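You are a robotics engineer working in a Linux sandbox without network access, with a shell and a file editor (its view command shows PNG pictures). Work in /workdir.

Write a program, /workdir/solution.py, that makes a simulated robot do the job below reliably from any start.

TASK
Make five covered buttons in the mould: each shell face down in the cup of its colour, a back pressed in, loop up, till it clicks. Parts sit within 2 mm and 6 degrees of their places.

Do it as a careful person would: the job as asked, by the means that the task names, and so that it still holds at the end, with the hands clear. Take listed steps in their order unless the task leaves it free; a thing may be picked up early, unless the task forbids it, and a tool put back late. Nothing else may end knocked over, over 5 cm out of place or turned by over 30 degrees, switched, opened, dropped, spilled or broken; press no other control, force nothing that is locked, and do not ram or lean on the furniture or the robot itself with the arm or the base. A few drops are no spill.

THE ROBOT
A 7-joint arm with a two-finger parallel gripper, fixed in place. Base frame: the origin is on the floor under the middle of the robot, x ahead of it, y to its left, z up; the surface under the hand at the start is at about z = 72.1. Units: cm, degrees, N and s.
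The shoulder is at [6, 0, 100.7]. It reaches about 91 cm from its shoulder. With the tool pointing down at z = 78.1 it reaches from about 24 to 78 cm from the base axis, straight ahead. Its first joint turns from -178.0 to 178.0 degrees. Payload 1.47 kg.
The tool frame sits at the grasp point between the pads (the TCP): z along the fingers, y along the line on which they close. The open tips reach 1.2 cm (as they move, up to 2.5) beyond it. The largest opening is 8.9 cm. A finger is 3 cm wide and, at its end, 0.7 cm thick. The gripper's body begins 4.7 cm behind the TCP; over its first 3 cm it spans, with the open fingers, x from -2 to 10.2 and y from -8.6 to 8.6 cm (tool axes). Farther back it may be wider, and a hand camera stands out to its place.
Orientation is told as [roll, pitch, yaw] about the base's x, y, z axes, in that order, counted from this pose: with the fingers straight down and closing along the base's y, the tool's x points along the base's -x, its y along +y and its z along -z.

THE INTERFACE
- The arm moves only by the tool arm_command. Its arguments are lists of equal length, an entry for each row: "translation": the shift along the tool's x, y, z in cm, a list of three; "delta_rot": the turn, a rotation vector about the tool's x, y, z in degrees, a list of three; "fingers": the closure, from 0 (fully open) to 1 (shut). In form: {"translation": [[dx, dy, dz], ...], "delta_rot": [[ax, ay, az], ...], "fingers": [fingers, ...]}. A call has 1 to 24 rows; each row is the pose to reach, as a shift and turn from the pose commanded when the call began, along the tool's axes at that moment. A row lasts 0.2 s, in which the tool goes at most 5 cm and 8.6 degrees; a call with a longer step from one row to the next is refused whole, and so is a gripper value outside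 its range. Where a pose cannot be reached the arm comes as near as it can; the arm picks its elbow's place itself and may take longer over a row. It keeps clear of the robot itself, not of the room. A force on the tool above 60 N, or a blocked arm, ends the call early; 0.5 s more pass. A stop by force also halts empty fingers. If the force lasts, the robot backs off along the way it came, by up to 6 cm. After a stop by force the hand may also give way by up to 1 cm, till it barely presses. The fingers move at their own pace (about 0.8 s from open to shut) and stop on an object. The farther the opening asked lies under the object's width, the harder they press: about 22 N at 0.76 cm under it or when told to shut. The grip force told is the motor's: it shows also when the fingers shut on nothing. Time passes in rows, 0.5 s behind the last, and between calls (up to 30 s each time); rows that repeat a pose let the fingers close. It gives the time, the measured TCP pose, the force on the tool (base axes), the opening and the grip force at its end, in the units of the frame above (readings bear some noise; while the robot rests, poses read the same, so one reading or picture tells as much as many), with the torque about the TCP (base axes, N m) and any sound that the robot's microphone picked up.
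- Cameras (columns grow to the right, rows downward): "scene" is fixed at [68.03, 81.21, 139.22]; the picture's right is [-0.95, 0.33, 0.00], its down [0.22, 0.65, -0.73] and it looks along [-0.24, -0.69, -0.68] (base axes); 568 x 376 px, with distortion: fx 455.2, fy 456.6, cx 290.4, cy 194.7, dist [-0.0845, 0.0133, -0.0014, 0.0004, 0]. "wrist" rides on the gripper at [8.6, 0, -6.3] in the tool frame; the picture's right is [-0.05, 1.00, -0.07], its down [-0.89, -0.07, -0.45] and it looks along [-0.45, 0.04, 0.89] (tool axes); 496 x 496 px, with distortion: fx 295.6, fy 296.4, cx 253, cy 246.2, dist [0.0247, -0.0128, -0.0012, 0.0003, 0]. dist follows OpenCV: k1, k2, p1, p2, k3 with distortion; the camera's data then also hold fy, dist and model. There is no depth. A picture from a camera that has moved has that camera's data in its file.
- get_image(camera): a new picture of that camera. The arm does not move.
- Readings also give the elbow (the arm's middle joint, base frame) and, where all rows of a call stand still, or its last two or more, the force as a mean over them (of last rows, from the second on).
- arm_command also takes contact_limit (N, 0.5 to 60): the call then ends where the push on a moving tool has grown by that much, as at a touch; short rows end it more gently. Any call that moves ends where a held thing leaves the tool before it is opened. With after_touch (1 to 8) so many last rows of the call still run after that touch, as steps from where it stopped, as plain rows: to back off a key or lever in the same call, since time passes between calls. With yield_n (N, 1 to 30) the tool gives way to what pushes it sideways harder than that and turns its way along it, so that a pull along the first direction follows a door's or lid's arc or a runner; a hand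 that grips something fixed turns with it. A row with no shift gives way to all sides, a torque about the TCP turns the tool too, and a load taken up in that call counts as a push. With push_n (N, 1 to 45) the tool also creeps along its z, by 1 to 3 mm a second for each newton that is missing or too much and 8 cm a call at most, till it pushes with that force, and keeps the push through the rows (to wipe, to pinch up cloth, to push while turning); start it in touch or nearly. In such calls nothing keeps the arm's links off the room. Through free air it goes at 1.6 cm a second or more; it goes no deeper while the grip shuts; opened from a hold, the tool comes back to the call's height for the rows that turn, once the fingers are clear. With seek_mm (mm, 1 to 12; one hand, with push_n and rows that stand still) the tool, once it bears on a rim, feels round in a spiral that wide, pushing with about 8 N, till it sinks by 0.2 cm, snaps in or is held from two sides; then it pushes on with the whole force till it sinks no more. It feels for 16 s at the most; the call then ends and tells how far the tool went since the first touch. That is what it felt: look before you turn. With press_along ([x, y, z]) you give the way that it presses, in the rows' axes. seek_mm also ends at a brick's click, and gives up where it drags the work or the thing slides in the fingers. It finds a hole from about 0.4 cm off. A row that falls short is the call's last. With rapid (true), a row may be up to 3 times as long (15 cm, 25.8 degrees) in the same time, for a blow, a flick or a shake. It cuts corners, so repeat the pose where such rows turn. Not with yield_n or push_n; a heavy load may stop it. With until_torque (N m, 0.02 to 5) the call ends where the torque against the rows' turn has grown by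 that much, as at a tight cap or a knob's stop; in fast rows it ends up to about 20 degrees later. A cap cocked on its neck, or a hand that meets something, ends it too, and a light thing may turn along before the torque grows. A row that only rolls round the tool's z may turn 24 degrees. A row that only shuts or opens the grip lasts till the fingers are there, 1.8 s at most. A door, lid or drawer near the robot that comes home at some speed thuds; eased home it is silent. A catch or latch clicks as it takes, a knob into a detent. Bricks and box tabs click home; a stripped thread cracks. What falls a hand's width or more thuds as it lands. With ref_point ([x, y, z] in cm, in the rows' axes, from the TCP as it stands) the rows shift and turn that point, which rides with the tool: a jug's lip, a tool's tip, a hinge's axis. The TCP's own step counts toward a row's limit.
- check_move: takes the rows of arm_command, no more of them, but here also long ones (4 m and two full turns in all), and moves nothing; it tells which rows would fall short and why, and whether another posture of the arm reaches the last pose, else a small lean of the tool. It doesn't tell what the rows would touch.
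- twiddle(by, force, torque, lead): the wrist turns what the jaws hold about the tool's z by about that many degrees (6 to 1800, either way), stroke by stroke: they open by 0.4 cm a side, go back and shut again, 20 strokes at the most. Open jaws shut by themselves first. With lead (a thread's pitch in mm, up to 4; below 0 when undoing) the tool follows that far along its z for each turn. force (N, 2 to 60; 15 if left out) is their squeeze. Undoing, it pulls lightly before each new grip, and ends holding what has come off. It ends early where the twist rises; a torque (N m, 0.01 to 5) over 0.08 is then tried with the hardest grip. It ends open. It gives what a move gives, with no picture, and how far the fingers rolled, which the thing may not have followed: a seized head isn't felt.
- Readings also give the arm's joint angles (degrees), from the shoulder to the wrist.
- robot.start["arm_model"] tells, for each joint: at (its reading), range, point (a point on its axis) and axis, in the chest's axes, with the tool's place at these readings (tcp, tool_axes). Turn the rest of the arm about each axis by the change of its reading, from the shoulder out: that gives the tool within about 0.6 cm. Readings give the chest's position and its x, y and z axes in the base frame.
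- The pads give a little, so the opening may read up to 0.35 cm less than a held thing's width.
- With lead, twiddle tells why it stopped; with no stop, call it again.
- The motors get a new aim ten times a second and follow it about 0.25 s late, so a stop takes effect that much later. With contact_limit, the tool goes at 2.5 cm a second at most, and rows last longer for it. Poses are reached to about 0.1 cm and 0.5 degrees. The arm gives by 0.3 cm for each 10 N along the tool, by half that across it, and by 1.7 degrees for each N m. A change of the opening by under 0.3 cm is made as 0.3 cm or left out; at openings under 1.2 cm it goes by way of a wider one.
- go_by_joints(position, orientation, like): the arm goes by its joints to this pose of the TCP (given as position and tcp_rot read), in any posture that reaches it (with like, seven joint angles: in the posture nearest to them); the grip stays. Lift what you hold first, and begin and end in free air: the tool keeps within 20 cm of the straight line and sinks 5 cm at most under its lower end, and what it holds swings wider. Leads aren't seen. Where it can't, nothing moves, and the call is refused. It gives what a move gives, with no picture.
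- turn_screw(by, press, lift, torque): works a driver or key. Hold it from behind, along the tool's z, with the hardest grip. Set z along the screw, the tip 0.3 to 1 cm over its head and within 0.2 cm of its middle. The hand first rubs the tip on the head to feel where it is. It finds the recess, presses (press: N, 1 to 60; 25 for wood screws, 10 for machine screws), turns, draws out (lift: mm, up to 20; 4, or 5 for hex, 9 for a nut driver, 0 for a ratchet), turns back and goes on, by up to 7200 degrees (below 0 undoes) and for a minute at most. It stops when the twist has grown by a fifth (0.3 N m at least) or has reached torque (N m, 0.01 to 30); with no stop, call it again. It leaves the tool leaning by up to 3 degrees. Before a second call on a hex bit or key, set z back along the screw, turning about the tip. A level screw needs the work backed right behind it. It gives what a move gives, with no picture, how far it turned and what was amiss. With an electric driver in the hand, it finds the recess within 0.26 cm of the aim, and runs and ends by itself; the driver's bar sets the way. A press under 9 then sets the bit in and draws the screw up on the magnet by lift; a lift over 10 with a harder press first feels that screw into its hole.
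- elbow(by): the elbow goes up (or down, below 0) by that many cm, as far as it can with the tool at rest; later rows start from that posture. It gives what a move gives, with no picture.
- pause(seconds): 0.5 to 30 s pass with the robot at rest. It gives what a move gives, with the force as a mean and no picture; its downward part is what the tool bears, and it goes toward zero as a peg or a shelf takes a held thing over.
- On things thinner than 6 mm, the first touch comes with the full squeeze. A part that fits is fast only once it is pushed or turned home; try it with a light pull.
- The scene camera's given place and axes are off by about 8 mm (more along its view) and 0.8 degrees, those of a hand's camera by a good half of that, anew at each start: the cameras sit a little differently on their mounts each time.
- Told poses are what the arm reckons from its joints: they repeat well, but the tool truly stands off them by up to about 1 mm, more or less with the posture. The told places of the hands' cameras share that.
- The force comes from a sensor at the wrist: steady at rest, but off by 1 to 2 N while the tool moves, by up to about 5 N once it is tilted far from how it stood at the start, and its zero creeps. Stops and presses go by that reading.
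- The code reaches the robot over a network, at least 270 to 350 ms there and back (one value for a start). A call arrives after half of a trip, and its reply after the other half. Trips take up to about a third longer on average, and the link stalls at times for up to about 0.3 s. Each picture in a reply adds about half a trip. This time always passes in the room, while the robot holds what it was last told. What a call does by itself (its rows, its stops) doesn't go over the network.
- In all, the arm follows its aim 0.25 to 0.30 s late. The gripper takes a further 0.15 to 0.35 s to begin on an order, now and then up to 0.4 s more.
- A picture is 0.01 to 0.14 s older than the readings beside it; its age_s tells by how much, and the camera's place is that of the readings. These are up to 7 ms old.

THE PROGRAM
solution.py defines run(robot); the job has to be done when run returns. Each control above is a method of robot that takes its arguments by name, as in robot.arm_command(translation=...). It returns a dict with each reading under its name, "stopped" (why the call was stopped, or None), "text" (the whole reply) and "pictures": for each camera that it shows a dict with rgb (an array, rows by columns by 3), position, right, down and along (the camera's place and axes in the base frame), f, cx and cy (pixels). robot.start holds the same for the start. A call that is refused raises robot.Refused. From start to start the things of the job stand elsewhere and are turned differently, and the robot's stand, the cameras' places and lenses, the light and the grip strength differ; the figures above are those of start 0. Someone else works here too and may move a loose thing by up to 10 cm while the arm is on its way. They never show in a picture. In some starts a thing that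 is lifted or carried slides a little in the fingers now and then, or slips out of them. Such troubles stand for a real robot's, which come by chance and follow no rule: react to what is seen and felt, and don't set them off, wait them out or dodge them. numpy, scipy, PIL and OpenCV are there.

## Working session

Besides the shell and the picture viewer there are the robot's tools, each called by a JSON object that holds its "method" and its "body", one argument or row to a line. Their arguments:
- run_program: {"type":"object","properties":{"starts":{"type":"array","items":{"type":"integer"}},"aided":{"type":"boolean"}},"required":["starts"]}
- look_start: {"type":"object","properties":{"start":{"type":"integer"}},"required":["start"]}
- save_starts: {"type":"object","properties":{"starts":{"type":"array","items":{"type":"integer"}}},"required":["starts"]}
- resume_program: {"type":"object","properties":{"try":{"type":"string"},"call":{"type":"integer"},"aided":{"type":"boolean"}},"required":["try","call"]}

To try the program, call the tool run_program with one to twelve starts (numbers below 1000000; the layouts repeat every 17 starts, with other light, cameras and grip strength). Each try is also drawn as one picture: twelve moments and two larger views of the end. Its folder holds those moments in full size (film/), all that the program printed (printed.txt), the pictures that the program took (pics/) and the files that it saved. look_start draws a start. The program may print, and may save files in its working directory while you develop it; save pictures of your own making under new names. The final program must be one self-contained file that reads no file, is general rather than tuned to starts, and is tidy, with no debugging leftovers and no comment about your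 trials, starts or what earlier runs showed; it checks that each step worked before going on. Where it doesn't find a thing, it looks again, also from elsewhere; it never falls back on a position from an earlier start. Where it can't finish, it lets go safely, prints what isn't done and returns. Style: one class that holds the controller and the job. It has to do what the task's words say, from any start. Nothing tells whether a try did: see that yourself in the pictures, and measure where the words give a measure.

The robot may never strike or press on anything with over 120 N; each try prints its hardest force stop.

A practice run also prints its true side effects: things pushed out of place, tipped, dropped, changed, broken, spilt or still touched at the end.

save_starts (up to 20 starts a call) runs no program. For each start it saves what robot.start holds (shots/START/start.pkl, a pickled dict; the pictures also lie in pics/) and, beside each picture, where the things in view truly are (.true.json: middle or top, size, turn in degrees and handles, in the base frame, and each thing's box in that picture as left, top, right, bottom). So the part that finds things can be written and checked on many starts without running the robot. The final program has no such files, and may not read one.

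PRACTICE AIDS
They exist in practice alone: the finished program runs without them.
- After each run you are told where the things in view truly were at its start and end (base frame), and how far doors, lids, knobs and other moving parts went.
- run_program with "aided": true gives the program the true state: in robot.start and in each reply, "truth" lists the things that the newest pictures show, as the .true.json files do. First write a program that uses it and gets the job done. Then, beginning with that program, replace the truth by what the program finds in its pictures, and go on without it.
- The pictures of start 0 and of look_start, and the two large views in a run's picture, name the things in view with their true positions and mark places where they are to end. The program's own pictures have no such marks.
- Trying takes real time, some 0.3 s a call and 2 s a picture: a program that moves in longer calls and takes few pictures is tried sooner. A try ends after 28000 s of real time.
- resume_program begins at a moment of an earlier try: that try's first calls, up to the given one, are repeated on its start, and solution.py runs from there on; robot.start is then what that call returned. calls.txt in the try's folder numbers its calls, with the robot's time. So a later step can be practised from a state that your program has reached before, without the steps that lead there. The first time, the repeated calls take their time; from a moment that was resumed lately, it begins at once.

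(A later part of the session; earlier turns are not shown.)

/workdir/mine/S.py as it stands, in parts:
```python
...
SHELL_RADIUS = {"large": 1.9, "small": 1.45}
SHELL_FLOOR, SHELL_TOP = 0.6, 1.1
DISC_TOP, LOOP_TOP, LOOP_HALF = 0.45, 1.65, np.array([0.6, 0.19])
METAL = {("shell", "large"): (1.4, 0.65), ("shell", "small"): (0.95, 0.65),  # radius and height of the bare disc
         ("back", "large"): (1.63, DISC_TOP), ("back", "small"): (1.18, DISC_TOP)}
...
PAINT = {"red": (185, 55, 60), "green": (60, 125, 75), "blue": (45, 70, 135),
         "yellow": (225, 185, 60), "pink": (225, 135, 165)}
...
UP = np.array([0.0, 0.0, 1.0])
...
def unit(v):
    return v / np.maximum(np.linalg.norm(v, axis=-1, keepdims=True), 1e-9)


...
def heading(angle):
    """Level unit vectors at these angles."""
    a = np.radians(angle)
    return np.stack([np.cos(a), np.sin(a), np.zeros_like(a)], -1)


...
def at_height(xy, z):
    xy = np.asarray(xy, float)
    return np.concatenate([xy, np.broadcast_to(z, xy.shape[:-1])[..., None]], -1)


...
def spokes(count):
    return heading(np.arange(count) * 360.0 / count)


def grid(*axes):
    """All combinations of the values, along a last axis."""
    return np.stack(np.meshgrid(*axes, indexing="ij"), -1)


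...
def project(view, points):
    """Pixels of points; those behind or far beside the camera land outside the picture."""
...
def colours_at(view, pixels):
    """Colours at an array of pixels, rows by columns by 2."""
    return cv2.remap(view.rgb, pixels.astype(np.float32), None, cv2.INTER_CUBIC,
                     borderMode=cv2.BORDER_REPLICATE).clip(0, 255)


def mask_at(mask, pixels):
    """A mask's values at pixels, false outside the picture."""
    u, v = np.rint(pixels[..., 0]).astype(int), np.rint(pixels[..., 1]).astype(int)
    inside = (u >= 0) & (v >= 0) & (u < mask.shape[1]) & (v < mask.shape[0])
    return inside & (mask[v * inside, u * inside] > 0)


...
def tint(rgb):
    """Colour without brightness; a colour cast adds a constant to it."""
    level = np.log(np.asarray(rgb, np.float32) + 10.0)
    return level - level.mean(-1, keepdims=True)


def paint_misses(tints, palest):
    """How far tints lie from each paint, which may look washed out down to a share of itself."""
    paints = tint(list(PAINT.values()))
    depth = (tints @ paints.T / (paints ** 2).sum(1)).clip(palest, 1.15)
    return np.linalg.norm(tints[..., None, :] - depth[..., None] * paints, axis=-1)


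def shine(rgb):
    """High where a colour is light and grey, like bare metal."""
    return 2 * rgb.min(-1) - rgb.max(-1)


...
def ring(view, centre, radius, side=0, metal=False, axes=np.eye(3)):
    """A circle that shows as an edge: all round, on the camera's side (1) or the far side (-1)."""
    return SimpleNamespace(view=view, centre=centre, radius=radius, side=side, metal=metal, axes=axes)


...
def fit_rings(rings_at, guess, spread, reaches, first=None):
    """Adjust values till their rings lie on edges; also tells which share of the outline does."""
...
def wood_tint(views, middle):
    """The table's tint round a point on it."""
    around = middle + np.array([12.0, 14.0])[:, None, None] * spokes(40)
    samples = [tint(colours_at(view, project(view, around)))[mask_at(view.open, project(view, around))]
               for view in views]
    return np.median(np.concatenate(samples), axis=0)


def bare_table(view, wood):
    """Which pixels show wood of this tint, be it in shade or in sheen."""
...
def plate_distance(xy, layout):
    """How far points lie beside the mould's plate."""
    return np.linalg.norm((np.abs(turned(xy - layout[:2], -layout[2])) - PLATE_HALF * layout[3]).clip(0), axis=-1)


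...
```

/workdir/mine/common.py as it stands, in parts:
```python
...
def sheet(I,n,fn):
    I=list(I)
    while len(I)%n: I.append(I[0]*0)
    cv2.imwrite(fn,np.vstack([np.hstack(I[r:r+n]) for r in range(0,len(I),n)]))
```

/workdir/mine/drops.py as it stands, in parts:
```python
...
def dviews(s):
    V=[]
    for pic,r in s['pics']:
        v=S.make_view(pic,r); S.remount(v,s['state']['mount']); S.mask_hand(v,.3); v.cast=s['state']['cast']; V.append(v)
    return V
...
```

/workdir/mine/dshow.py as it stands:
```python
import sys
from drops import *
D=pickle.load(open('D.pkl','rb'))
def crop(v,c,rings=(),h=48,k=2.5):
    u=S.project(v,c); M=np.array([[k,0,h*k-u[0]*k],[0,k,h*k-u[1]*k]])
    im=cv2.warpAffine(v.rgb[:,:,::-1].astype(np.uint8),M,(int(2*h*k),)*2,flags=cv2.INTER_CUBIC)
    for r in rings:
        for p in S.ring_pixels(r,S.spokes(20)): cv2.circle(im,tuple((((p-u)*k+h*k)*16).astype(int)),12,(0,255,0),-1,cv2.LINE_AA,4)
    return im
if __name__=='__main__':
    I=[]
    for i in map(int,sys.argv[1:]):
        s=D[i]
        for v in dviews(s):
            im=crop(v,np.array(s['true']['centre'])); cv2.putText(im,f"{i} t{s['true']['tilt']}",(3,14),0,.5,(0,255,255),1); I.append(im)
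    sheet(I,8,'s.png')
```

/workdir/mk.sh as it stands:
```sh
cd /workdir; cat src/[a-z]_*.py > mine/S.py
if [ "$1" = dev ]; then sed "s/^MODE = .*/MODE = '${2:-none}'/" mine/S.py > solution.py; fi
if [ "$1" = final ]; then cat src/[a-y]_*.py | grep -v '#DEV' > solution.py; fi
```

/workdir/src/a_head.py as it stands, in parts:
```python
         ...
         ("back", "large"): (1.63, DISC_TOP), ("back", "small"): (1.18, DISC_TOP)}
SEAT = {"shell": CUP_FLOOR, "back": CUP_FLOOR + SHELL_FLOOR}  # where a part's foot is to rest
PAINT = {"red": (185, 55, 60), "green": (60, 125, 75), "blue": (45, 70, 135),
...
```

View /workdir/mine/s.png

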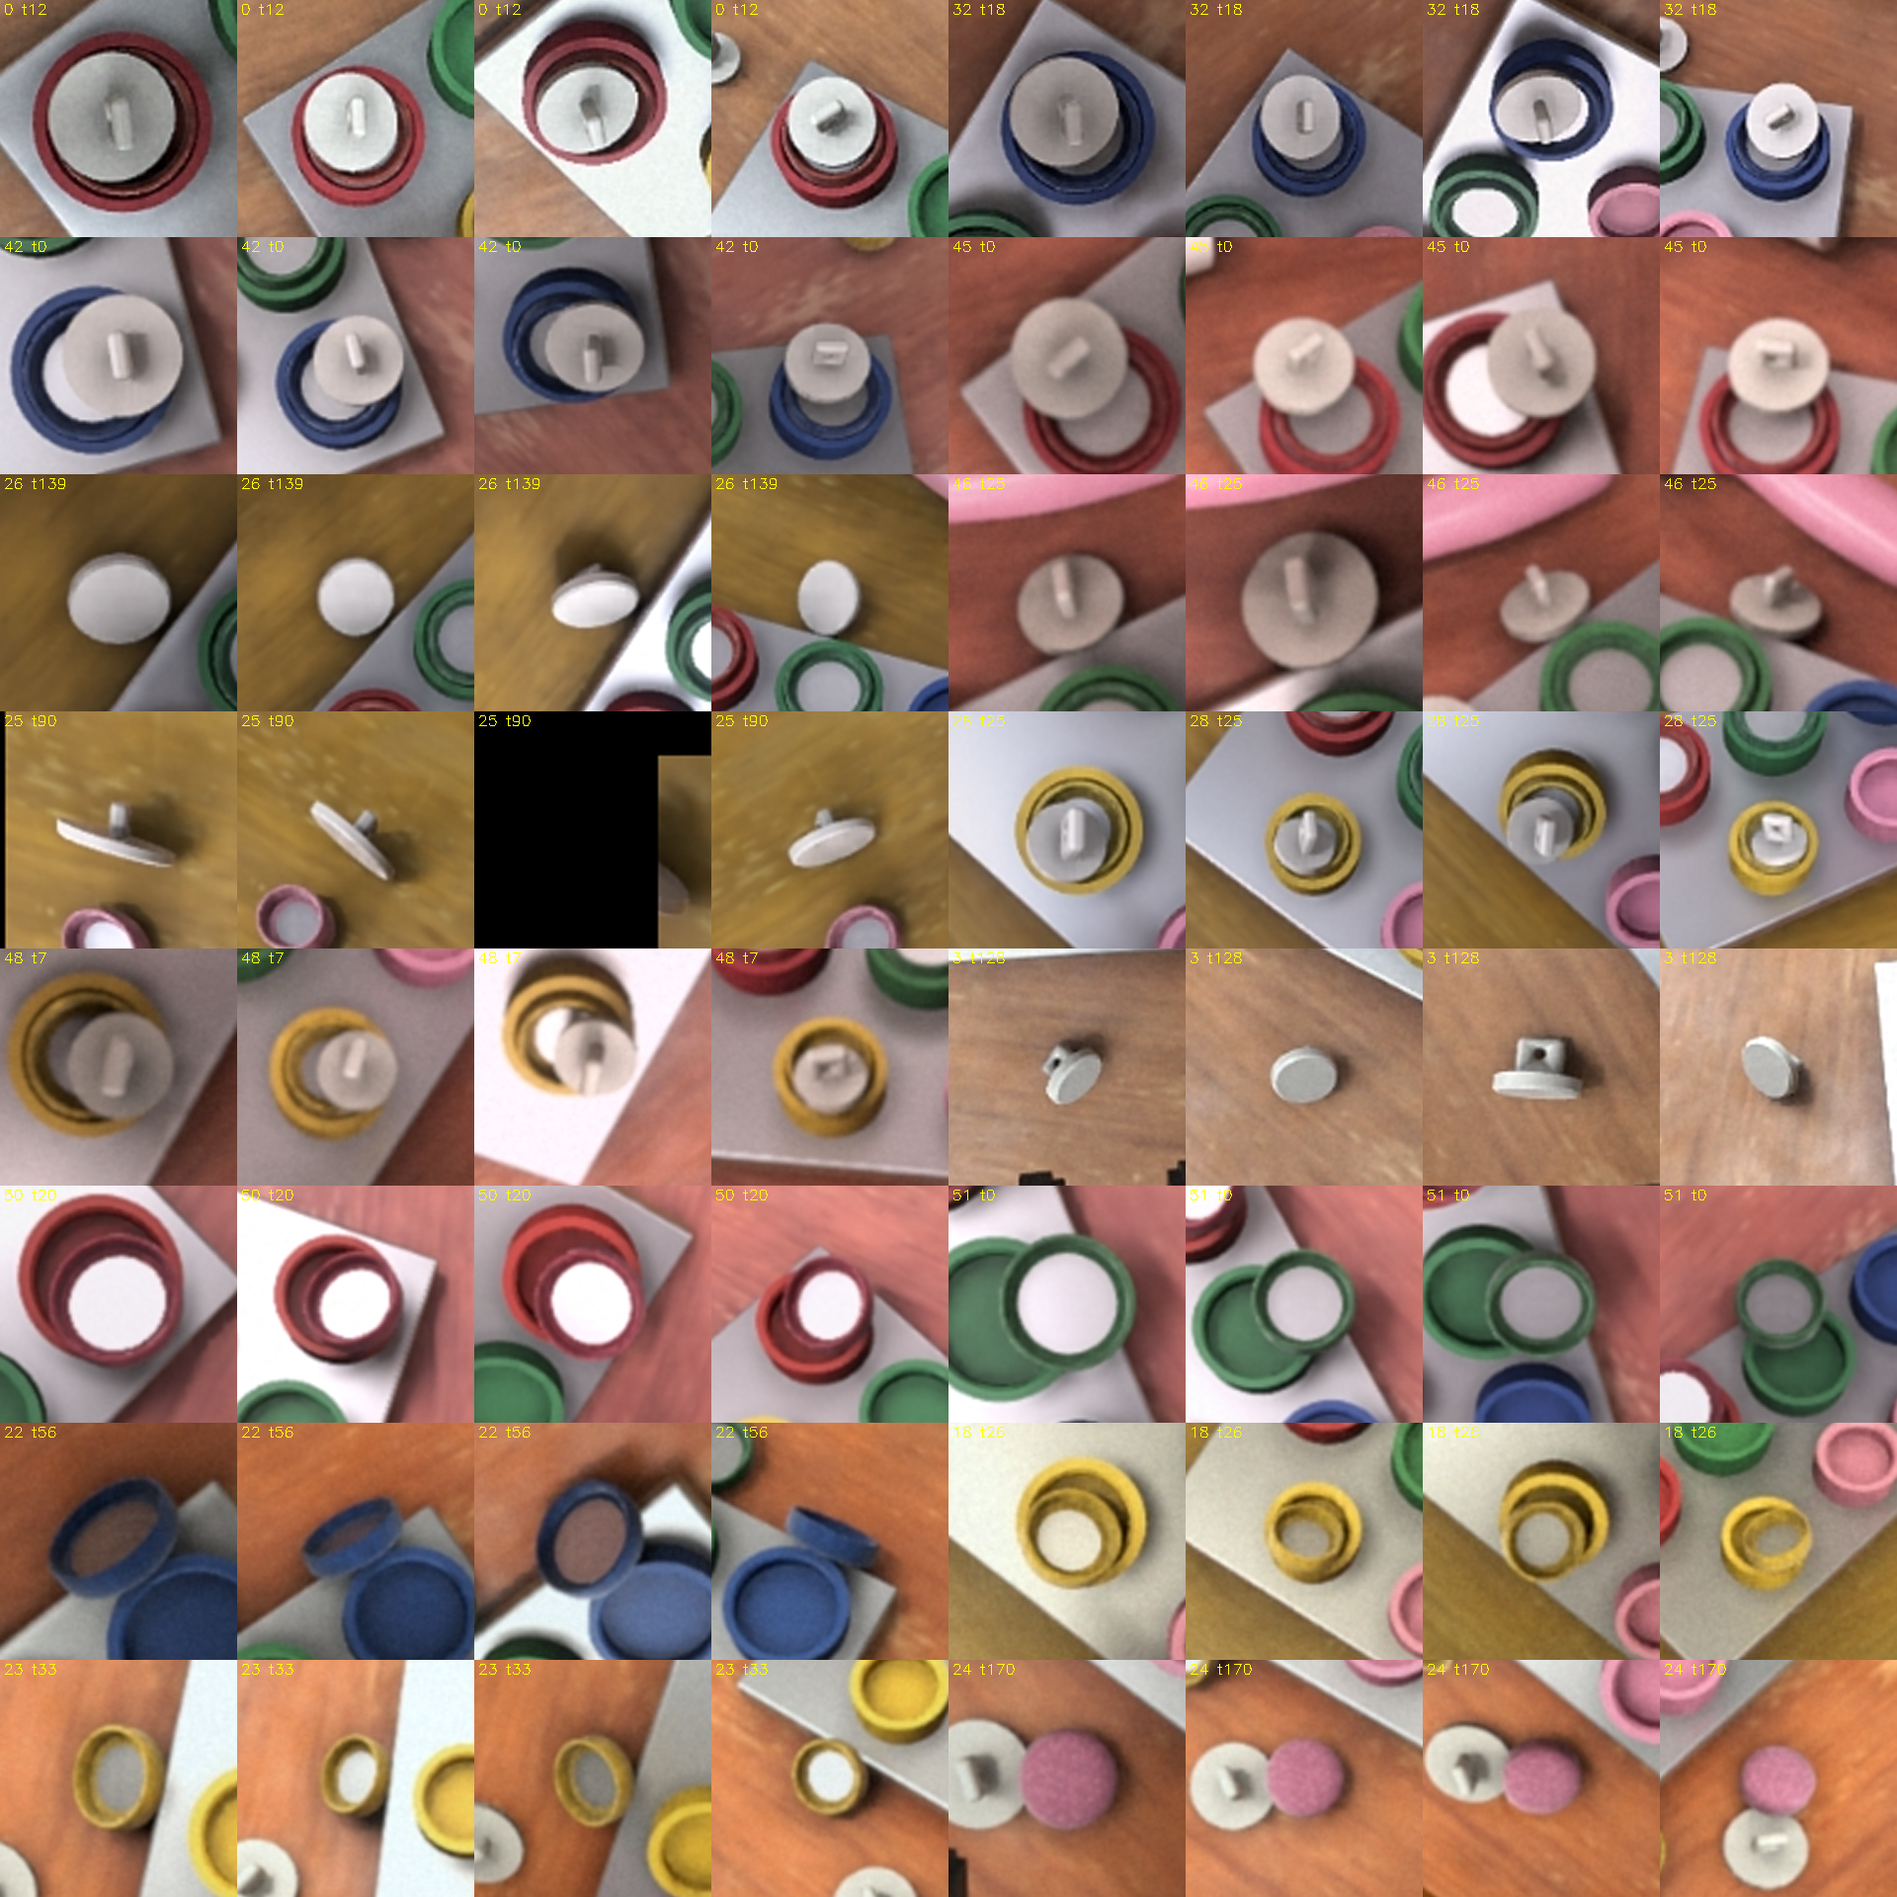

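```bash
cd /workdir && cat > src/d_tumbled.py <<'E'
# ---------------------------------------------------------------- a part that lies anyhow

def drum(part, scale):
    """Radius and half height of a part's round body."""
    if part.kind == "shell":
        return scale * SHELL_RADIUS[part.size], scale * SHELL_TOP / 2
    return scale * METAL["back", part.size][0], scale * DISC_TOP / 2


def likeness(view, part):
    """Per pixel, the colour's logarithm and how well it would do for the part."""
    rgb = cv2.GaussianBlur(view.rgb, (0, 0), 0.7)
    tints = tint(rgb) - view.cast
    if part.kind == "shell":
        miss = paint_misses(tints, 0.5)[..., list(PAINT).index(part.colour)]
    else:
        miss = np.linalg.norm(tints, axis=-1) + (0.4 - rgb.max(-1) / 200).clip(0)
    return np.dstack([np.log(rgb + 10), (1.6 - miss / 0.25).clip(0, 1)]).astype(np.float32)


def drum_score(views, maps, part, scale, poses, gap):
    """How well the part's outline shows, within a gap, for each row of middle and axis."""
    radius, half = drum(part, scale)
    middles, axes = poses[:, None, :3], unit(poses[:, None, 3:])
    cos, sin = heading(np.arange(9.0, 360, 18)).T[:2, :, None]
    total = count = 0.0
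    for view, colours in zip(views, maps):
        toward = view.place - middles
        facing = np.sign((axes * toward).sum(-1, keepdims=True)) * axes
        across = unit(np.cross(facing, toward))
        outward = cos * across + sin * np.cross(facing, across)

        def sample(at, height):
            pixels = project(view, middles + at * outward + height * np.sign(sin) * facing)
            return cv2.remap(colours, pixels.astype(np.float32), None, cv2.INTER_LINEAR), mask_at(view.open, pixels)

        (inside, _), (outside, seen) = sample(radius - gap, max(half - gap, 0)), sample(radius + gap, half + gap)
        edge = inside[..., 3] * np.tanh(np.linalg.norm((inside - outside)[..., :3], axis=-1) / 0.35)
        if part.kind == "shell":
            lining, wall = (sample(scale * METAL["shell", part.size][0] + side, 0)[0] for side in (-gap, gap))
            edge += 0.5 * wall[..., 3] * np.tanh((shine(lining[..., :3]) - shine(wall[..., :3])).clip(0) / 0.7)
        total, count = total + (edge * seen).mean(1), count + seen.mean(1)
    return total / np.maximum(count + 0.3, 2.5)


def find_drum(views, part, scale, places, random):
    """Search round these places for the pose in which the part fits the pictures best; also gives its score."""
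    def scores(poses, gap):
        rows = np.array_split(poses.reshape(-1, 6), poses.size // 30000 + 1)
        return np.concatenate([drum_score(views, maps, part, scale, some, gap) for some in rows]).reshape(poses.shape[:-1])

    maps = [likeness(view, part) for view in views]
    places = places[random.integers(len(places), size=min(40 * len(places), 150000))]
    poses = np.hstack([places + random.uniform(-0.25, 0.25, places.shape), unit(random.normal(size=places.shape) * [1, 1, 2])])
    score = scores(poses, 0.35)
    for gap, most in ((0.3, 200), (0.25, 100), (0.2, 60), (0.15, 40), (0.12, 20), (0.1, 10), (0.08, 5), (0.08, 5)):
        poses = poses[np.argsort(-score)]
        poses = poses[np.sort(np.unique(np.rint(poses[:, :3] / 0.8), axis=0, return_index=True)[1])[:most]]
        for spread in (0.7 * gap, 0.35 * gap):
            tries = poses + random.normal(size=(8000 // most, *poses.shape)) * spread * [1, 1, 1, 0.8, 0.8, 0.8]
            tries[0] = poses
            tries[..., 3:] = unit(tries[..., 3:])
            found = scores(tries, gap)
            poses, score = tries[found.argmax(0), np.arange(len(poses))], found.max(0)
    return poses[score.argmax(), :3], poses[score.argmax(), 3:], score.max()


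def face_pattern(views, middle, axis, radius):
    """How far a round face is from plain, in the pictures that show it; None if none does."""
    across = unit(np.cross(axis, [0.6, 0.8, 0.01]))
    points = middle + np.linspace(0.05, 0.85, 9)[:, None, None] * radius * (spokes(24)[:, :2] @ [across, np.cross(axis, across)])
    found = []
    for view in views:
        pixels = project(view, points)
        if unit(view.place - middle) @ axis > 0.3 and mask_at(view.open, pixels).all():
            levels = np.log(colours_at(view, pixels) + 10).reshape(-1, 3)
            found.append(np.percentile(np.linalg.norm(levels - np.median(levels, axis=0), axis=1), 93))
    return np.mean(found) if found else None


E
sh mk.sh; cd mine; cat > t16.py <<'E'
import sys,time,types
from dshow import *
from S import *
def places(V,st,place,known,half=22):
    T=st['table']; P=at_height(place[:2],T)+grid(np.arange(-half,half,.5),np.arange(-half,half,.5),np.arange(.4,4,.5)).reshape(-1,3)
    pd=plate_distance(P[:,:2],st['layout']); z=P[:,2]-T
    P=P[(z<np.where(pd<1,4,2.2))&(z>np.where(pd>0,0,1.2))]
    for k in known: P=P[np.linalg.norm(P-k,axis=1)>1.5]
    wood=wood_tint(V,at_height(st['layout'][:2],T)); votes=0; bare=0
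    for v in V:
        px=project(v,P); votes=votes+mask_at(v.open,px); bare=bare+mask_at(bare_table(v,wood),px)
    return P[(votes>1)&(bare<.5*votes)]
out={}
idx=[int(x) for x in sys.argv[2:]] or range(int(sys.argv[1]),len(D),2)
for i in idx:
    s=D[i]; V=dviews(s); st=s['state']; part=types.SimpleNamespace(kind=s['kind'],size=s['size'],colour=s['colour']); sc=st['layout'][3]
    t0=time.time(); known=[np.array(t['centre'])-[0,0,.6*('back' in t['name'])*(t['tilt']<60)] for t in s['others'] if s['kind'] in t['name'] or t['centre'][2]<st['table']+1.5]
    P=places(V,st,s['place'],known)
    c,n,score=find_drum(V,part,sc,P,np.random.default_rng(0)); n=n*np.sign(n[2]); R,h=drum(part,sc)
    up,dn=face_pattern(V,c+h*n,n,R),face_pattern(V,c-h*n,-n,R)
    t=s['true']; sg=1 if t['tilt']<90 else -1
    est=c+(0.6*sc*n*sg if s['kind']=='back' else 0); tilt=np.degrees(np.arccos(n[2]*sg))
    err=np.linalg.norm(est-t['centre'])
    print(i,s['kind'],s['size'],s['colour'],len(P),'score %.2f err %.2f tilt %.0f/%d'%(score,err,tilt,t['tilt']),'pattern',up and round(float(up),2),dn and round(float(dn),2),'%.0fs'%(time.time()-t0),'BAD'*bool(err>.3 or abs(tilt-t['tilt'])>10),flush=True)
E
(OMP_NUM_THREADS=1 python3 t16.py 0 > o0.txt 2>&1 & OMP_NUM_THREADS=1 python3 t16.py 1 > o1.txt 2>&1; wait); sort -n o0.txt o1.txt
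```

```text
0 back large None 7364 score 0.92 err 0.19 tilt 14/12 pattern 0.76 None 4s 
1 back large None 7379 score 0.91 err 0.19 tilt 12/15 pattern 0.95 None 4s 
2 back large None 5687 score 0.88 err 5.92 tilt 16/0 pattern 0.72 None 4s BAD
3 back small None 9064 score 0.81 err 0.19 tilt 126/128 pattern 0.06 None 4s 
4 back small None 8712 score 0.89 err 0.35 tilt 15/0 pattern 0.86 None 4s BAD
5 back large None 7919 score 0.92 err 0.12 tilt 136/139 pattern 0.08 None 4s 
6 back large None 7803 score 0.93 err 0.10 tilt 134/139 pattern 0.13 None 4s 
7 back large None 6253 score 0.91 err 5.56 tilt 136/139 pattern 0.14 None 4s BAD
8 back small None 10420 score 0.83 err 19.40 tilt 4/0 pattern 0.1 None 4s BAD
9 back small None 10106 score 0.84 err 0.20 tilt 18/0 pattern 0.9 None 4s BAD
10 shell large red 7679 score 0.89 err 0.31 tilt 3/0 pattern 1.46 None 9s BAD
11 shell large green 6384 score 1.00 err 0.35 tilt 28/0 pattern 1.78 None 9s BAD
12 shell large blue 7152 score 0.80 err 0.24 tilt 23/0 pattern 1.79 None 9s BAD
13 shell small yellow 11352 score 0.97 err 0.22 tilt 9/0 pattern 1.29 None 9s 
14 shell small pink 8814 score 0.95 err 0.23 tilt 29/0 pattern 1.28 None 8s BAD
15 shell large red 6318 score 0.97 err 0.11 tilt 6/0 pattern 1.84 None 8s 
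16 shell large green 7545 score 0.88 err 0.12 tilt 35/28 pattern 1.76 None 8s 
17 shell large blue 8620 score 0.86 err 0.10 tilt 6/0 pattern 1.73 None 8s 
18 shell small yellow 9359 score 1.03 err 0.16 tilt 24/26 pattern 1.19 None 8s 
19 shell small pink 8392 score 0.95 err 0.16 tilt 12/0 pattern 1.19 None 8s BAD
20 shell large red 7761 score 0.99 err 0.14 tilt 6/12 pattern 1.75 None 8s 
21 shell large green 8431 score 0.87 err 0.10 tilt 5/0 pattern 1.63 None 8s 
22 shell large blue 7967 score 0.84 err 3.53 tilt 15/56 pattern 0.69 None 8s BAD
23 shell small yellow 9893 score 0.87 err 0.18 tilt 38/33 pattern 1.44 None 8s 
24 shell small pink 9146 score 0.84 err 20.51 tilt 168/170 pattern 0.79 None 8s BAD
25 back large None 7523 score 0.76 err 15.77 tilt 93/90 pattern None 0.41 4s BAD
26 back large None 8085 score 0.87 err 0.46 tilt 138/139 pattern 0.24 None 3s BAD
27 back large None 6626 score 0.89 err 8.45 tilt 44/0 pattern 0.21 None 3s BAD
28 back small None 8816 score 0.72 err 19.82 tilt 13/25 pattern 0.09 None 3s BAD
29 back small None 6655 score 0.85 err 0.25 tilt 17/0 pattern 0.78 None 3s BAD
30 back large None 8789 score 0.92 err 16.98 tilt 9/0 pattern 0.95 None 4s BAD
31 back large None 7989 score 0.92 err 0.19 tilt 8/0 pattern 0.64 None 3s 
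32 back large None 8232 score 0.92 err 8.95 tilt 7/18 pattern 1.23 None 4s BAD
33 back small None 10688 score 0.92 err 0.21 tilt 10/0 pattern 0.59 None 3s 
34 back small None 9719 score 0.91 err 0.04 tilt 128/128 pattern 0.08 None 4s 
35 shell large red 7882 score 0.88 err 0.10 tilt 5/0 pattern 1.73 None 8s 
36 shell large green 7191 score 1.04 err 0.41 tilt 10/0 pattern 2.04 None 8s BAD
37 shell large blue 5793 score 1.00 err 0.46 tilt 14/0 pattern 1.97 None 8s BAD
38 shell small yellow 7894 score 1.03 err 0.22 tilt 4/0 pattern 1.31 None 8s 
39 shell small pink 7681 score 1.07 err 0.23 tilt 8/0 pattern 0.97 None 8s 
40 back large None 7634 score 0.90 err 0.21 tilt 5/0 pattern 0.65 None 4s 
41 back large None 8694 score 0.92 err 5.69 tilt 7/0 pattern 0.61 None 4s BAD
42 back large None 9154 score 0.92 err 8.51 tilt 8/0 pattern 0.59 None 3s BAD
43 back small None 9276 score 0.80 err 0.15 tilt 10/0 pattern 0.76 None 3s BAD
44 back small None 13023 score 0.80 err 0.10 tilt 129/128 pattern 0.08 None 4s 
45 back large None 8688 score 0.87 err 22.36 tilt 5/0 pattern 0.88 None 3s BAD
46 back large None 8765 score 0.88 err 0.18 tilt 32/25 pattern 0.61 None 4s 
47 back large None 8746 score 0.90 err 0.23 tilt 11/15 pattern 0.59 None 3s 
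48 back small None 10239 score 0.79 err 0.10 tilt 13/7 pattern 0.56 None 3s 
49 back small None 10476 score 0.91 err 0.22 tilt 11/0 pattern 0.54 None 4s BAD
50 shell large red 6005 score 1.00 err 0.12 tilt 9/20 pattern 2.13 None 8s BAD
51 shell large green 5233 score 0.98 err 0.03 tilt 3/0 pattern 1.68 None 8s 
52 shell large blue 5310 score 1.06 err 0.41 tilt 6/0 pattern 2.0 None 8s BAD
53 shell small yellow 9239 score 0.85 err 0.11 tilt 42/31 pattern 1.77 None 8s BAD
54 shell small pink 6455 score 0.91 err 0.06 tilt 16/11 pattern 0.79 None 9s 
55 back large None 7610 score 0.89 err 0.22 tilt 6/0 pattern 0.47 None 4s 
56 back large None 7997 score 0.90 err 6.89 tilt 7/0 pattern 0.67 None 4s BAD
57 back large None 7388 score 0.90 err 5.68 tilt 173/139 pattern 0.63 None 4s BAD
58 back small None 10249 score 0.87 err 0.20 tilt 11/0 pattern 0.8 None 4s BAD
59 back small None 10353 score 0.87 err 5.84 tilt 170/128 pattern 0.79 None 4s BAD
```

```bash
cd /workdir/mine && cat > t17.py <<'E'
import sys,time,types
from dshow import *
from S import *
np.set_printoptions(precision=2,suppress=True,linewidth=200)
for kind in ('shell','back'):
  for i,s in enumerate(D):
    t=s['true']; st=s['state']
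    if s['kind']!=kind or t['tilt'] or t['centre'][2]>st['table']+1.2: continue
    V=dviews(s); sc=st['layout'][3]; part=types.SimpleNamespace(kind=s['kind'],size=s['size']); R,h=drum(part,1)
    def rings(x):
        f=at_height(x[:2],st['table']); out=[]
        for v in V:
            out+=[ring(v,f+x[3]*sc*UP,x[2]*sc,-1),ring(v,f+x[4]*sc*UP,x[2]*sc,1)]
            if kind=='shell': out+=[ring(v,f+x[6]*sc*UP,x[5]*sc,-1,True)]
        return out
    x,sh=fit_rings(rings,[*t['centre'][:2],R,2*h,0,METAL[kind,s['size']][0],.65],1.0,(.15,.1,.1))
    print(i,kind,s['size'],x[:2]-t['centre'][:2],x[2:],round(sh,2))
E
python3 t17.py
```

```text
12 shell large [-0.07  0.22] [1.9  0.92 0.27 1.44 0.56] 0.78
13 shell small [-0.04  0.14] [1.48 0.93 0.2  0.98 0.53] 0.65
15 shell large [-0.04  0.04] [1.86 0.97 0.15 1.42 0.56] 0.81
17 shell large [0.01 0.04] [1.84 1.1  0.13 1.45 0.61] 0.8
21 shell large [-0.01  0.02] [1.93 0.78 0.45 1.43 0.5 ] 0.76
35 shell large [-0.01  0.02] [1.84 0.96 0.34 1.41 0.62] 0.75
38 shell small [-0.05  0.06] [1.48 0.68 0.42 0.96 0.57] 0.83
39 shell small [-0.05  0.05] [1.45 1.04 0.33 0.96 0.62] 0.79
4 back small [-0.1   0.06] [1.19 0.49 0.43 1.18 0.65] 0.98
29 back small [0.12 0.  ] [1.2  0.25 0.24 1.18 0.65] 0.79
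31 back large [-0.   -0.02] [1.65 0.43 0.41 1.63 0.65] 1.0
33 back small [0.06 0.05] [1.2  0.42 0.41 1.18 0.65] 0.99
40 back large [ 0.02 -0.01] [1.66 0.38 0.39 1.63 0.65] 0.96
41 back large [-0.01 -0.04] [1.65 0.41 0.43 1.63 0.65] 0.96
49 back small [0.01 0.  ] [1.21 0.49 0.38 1.18 0.65] 0.96
55 back large [ 0.03 -0.02] [1.66 0.45 0.42 1.63 0.65] 1.0
56 back large [ 0.05 -0.06] [1.66 0.46 0.44 1.63 0.65] 1.0
58 back small [0.03 0.01] [1.21 0.41 0.41 1.18 0.65] 1.0
```

```bash
cd /workdir && python3 - <<'E'
import sys; sys.path.insert(0,'mine'); from ed import *
sub('a_head.py','''SEAT = {''','''DRUM = {"shell": (0.6, 0.33), "back": (0.33, 0.1)}  # the round body as its outline shows: its middle's height, half its own
SEAT = {''')
cut('d_tumbled.py','def drum(','def likeness','''def body_radius(part):
    return SHELL_RADIUS[part.size] if part.kind == "shell" else METAL["back", part.size][0]


''')
sub('d_tumbled.py','radius, half = drum(part, scale)','radius, half = scale * body_radius(part), scale * DRUM[part.kind][1]',
'def find_drum(views, part, scale, places, random):','def find_drum(views, part, scale, places, taken, random):',
'''        return np.concatenate([drum_score(views, maps, part, scale, some, gap) for some in rows]).reshape(poses.shape[:-1])
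''','''        found = np.concatenate([drum_score(views, maps, part, scale, some, gap) for some in rows]).reshape(poses.shape[:-1])
        for place in taken:
            found *= np.linalg.norm(poses[..., :3] - place, axis=-1) > 1.7
        return found
''','/ 0.35)','/ 0.6)','/ 0.7)','/ 0.9)','(0.08, 5), (0.08, 5)','(0.08, 5), (0.06, 5)')
E
sh mk.sh; cd mine; sed -i 's/find_drum(V,part,sc,P,/find_drum(V,part,sc,P,known,/; s/R,h=drum(part,sc)/R,h=sc*body_radius(part),sc*DRUM[part.kind][1]/; s/0.6\*sc\*n\*sg/0.5*sc*n*sg/' t16.py
cat > two.sh <<'E'
(OMP_NUM_THREADS=1 python3 $1 0 > o0.txt 2>&1 & OMP_NUM_THREADS=1 python3 $1 1 > o1.txt 2>&1; wait); sort -n o0.txt o1.txt
E
sh two.sh t16.py
```

```text
0 back large None 7364 score 0.87 err 0.11 tilt 9/12 pattern 0.77 None 4s 
1 back large None 7379 score 0.80 err 0.21 tilt 11/15 pattern 0.93 None 4s 
2 back large None 5687 score 0.70 err 0.09 tilt 3/0 pattern 0.64 None 4s 
3 back small None 9064 score 0.60 err 0.12 tilt 135/128 pattern 0.18 None 4s 
4 back small None 8712 score 0.75 err 0.21 tilt 4/0 pattern 0.84 None 4s 
5 back large None 7919 score 0.79 err 0.13 tilt 143/139 pattern 0.1 None 4s 
6 back large None 7803 score 0.85 err 0.14 tilt 142/139 pattern 0.13 None 4s 
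7 back large None 6253 score 0.76 err 0.22 tilt 140/139 pattern 0.15 None 4s 
8 back small None 10420 score 0.60 err 18.37 tilt 8/0 pattern 0.47 None 4s BAD
9 back small None 10106 score 0.66 err 0.17 tilt 8/0 pattern 0.89 None 4s 
10 shell large red 7679 score 0.63 err 0.21 tilt 3/0 pattern 1.47 None 8s 
11 shell large green 6384 score 0.65 err 0.33 tilt 18/0 pattern 1.76 None 9s BAD
12 shell large blue 7152 score 0.60 err 0.27 tilt 20/0 pattern 1.85 None 9s BAD
13 shell small yellow 11352 score 0.65 err 0.31 tilt 9/0 pattern 1.29 None 9s BAD
14 shell small pink 8814 score 0.64 err 0.23 tilt 21/0 pattern 1.23 None 9s BAD
15 shell large red 6318 score 0.70 err 0.17 tilt 5/0 pattern 1.77 None 9s 
16 shell large green 7545 score 0.71 err 0.13 tilt 27/28 pattern 1.68 None 9s 
17 shell large blue 8620 score 0.64 err 0.24 tilt 17/0 pattern 1.82 None 9s BAD
18 shell small yellow 9359 score 0.77 err 0.14 tilt 18/26 pattern 1.17 None 8s 
19 shell small pink 8392 score 0.72 err 0.16 tilt 8/0 pattern 1.12 None 8s 
20 shell large red 7761 score 0.72 err 0.15 tilt 9/12 pattern 1.65 None 9s 
21 shell large green 8431 score 0.67 err 0.17 tilt 8/0 pattern 1.64 None 9s 
22 shell large blue 7967 score 0.58 err 3.49 tilt 8/56 pattern 0.51 None 9s BAD
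23 shell small yellow 9893 score 0.71 err 0.09 tilt 38/33 pattern 1.35 None 9s 
24 shell small pink 9146 score 0.58 err 6.36 tilt 167/170 pattern 0.49 None 9s BAD
25 back large None 7523 score 0.61 err 15.75 tilt 92/90 pattern None 0.92 4s BAD
26 back large None 8085 score 0.74 err 0.31 tilt 142/139 pattern 0.25 None 4s BAD
27 back large None 6626 score 0.62 err 0.28 tilt 6/0 pattern 0.71 None 4s 
28 back small None 8816 score 0.55 err 18.08 tilt 77/25 pattern 0.66 None 4s BAD
29 back small None 6655 score 0.66 err 0.24 tilt 1/0 pattern 0.68 None 4s 
30 back large None 8789 score 0.67 err 0.14 tilt 1/0 pattern 0.57 None 4s 
31 back large None 7989 score 0.81 err 0.13 tilt 1/0 pattern 0.65 None 4s 
32 back large None 8232 score 0.79 err 0.13 tilt 12/18 pattern 0.84 None 4s 
33 back small None 10688 score 0.81 err 0.13 tilt 1/0 pattern 0.62 None 4s 
34 back small None 9719 score 0.78 err 0.09 tilt 136/128 pattern 0.15 None 4s 
35 shell large red 7882 score 0.60 err 0.26 tilt 4/0 pattern 1.72 None 10s 
36 shell large green 7191 score 0.68 err 0.60 tilt 23/0 pattern 2.0 None 10s BAD
37 shell large blue 5793 score 0.66 err 0.14 tilt 2/0 pattern 1.8 None 10s 
38 shell small yellow 7894 score 0.77 err 0.41 tilt 9/0 pattern 1.37 None 10s BAD
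39 shell small pink 7681 score 0.80 err 0.37 tilt 8/0 pattern 0.95 None 10s BAD
40 back large None 7634 score 0.74 err 0.12 tilt 1/0 pattern 0.63 None 4s 
41 back large None 8694 score 0.78 err 0.14 tilt 1/0 pattern 0.48 None 4s 
42 back large None 9154 score 0.67 err 0.07 tilt 5/0 pattern 0.76 None 4s 
43 back small None 9276 score 0.60 err 21.61 tilt 54/0 pattern None None 4s BAD
44 back small None 13023 score 0.59 err 16.47 tilt 174/128 pattern 0.2 None 4s BAD
45 back large None 8688 score 0.63 err 0.11 tilt 2/0 pattern 0.44 None 4s 
46 back large None 8765 score 0.69 err 0.10 tilt 26/25 pattern 0.61 None 4s 
47 back large None 8746 score 0.74 err 0.18 tilt 12/15 pattern 0.59 None 4s 
48 back small None 10239 score 0.58 err 0.09 tilt 5/7 pattern 0.57 None 4s 
49 back small None 10476 score 0.74 err 0.15 tilt 2/0 pattern 0.55 None 4s 
50 shell large red 6005 score 0.69 err 0.17 tilt 12/20 pattern 2.14 None 10s 
51 shell large green 5233 score 0.73 err 0.06 tilt 2/0 pattern 1.49 None 10s 
52 shell large blue 5310 score 0.73 err 0.04 tilt 1/0 pattern 1.76 None 10s 
53 shell small yellow 9239 score 0.67 err 0.13 tilt 29/31 pattern 1.81 None 10s 
54 shell small pink 6455 score 0.66 err 0.17 tilt 8/11 pattern 0.76 None 10s 
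55 back large None 7610 score 0.69 err 0.13 tilt 1/0 pattern 0.45 None 4s 
56 back large None 7997 score 0.71 err 0.17 tilt 2/0 pattern 0.54 None 4s 
57 back large None 7388 score 0.64 err 0.09 tilt 144/139 pattern 0.24 None 4s 
58 back small None 10249 score 0.65 err 0.13 tilt 2/0 pattern 0.83 None 4s 
59 back small None 10353 score 0.64 err 0.06 tilt 135/128 pattern 0.14 None 4s 
```

```bash
cd /workdir/mine && cat >> t16.py <<'E'
    if len(sys.argv)>2:
        for v in V:
            a=unit(np.cross(n,[.6,.8,.01])); im=crop(v,c,[ring(v,c,R,axes=np.array([a,np.cross(n,a),n]).T)]); cv2.putText(im,f"{i}",(3,14),0,.5,(0,255,255),1); out[len(out)]=im
if out: sheet(list(out.values()),8,'s.png')
E
python3 t16.py 0 8 22 24 25 28 43 44 12 36 38
```

```text
8 back small None 10420 score 0.60 err 18.37 tilt 8/0 pattern 0.47 None 4s BAD
22 shell large blue 7967 score 0.58 err 3.49 tilt 8/56 pattern 0.51 None 9s BAD
24 shell small pink 9146 score 0.58 err 6.36 tilt 167/170 pattern 0.49 None 9s BAD
25 back large None 7523 score 0.61 err 15.75 tilt 92/90 pattern None 0.92 4s BAD
28 back small None 8816 score 0.55 err 18.08 tilt 77/25 pattern 0.66 None 4s BAD
43 back small None 9276 score 0.60 err 21.61 tilt 54/0 pattern None None 4s BAD
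44 back small None 13023 score 0.59 err 16.47 tilt 174/128 pattern 0.2 None 4s BAD
12 shell large blue 7152 score 0.60 err 0.27 tilt 20/0 pattern 1.85 None 9s BAD
36 shell large green 7191 score 0.68 err 0.60 tilt 23/0 pattern 2.0 None 8s BAD
38 shell small yellow 7894 score 0.77 err 0.41 tilt 9/0 pattern 1.37 None 8s BAD
```

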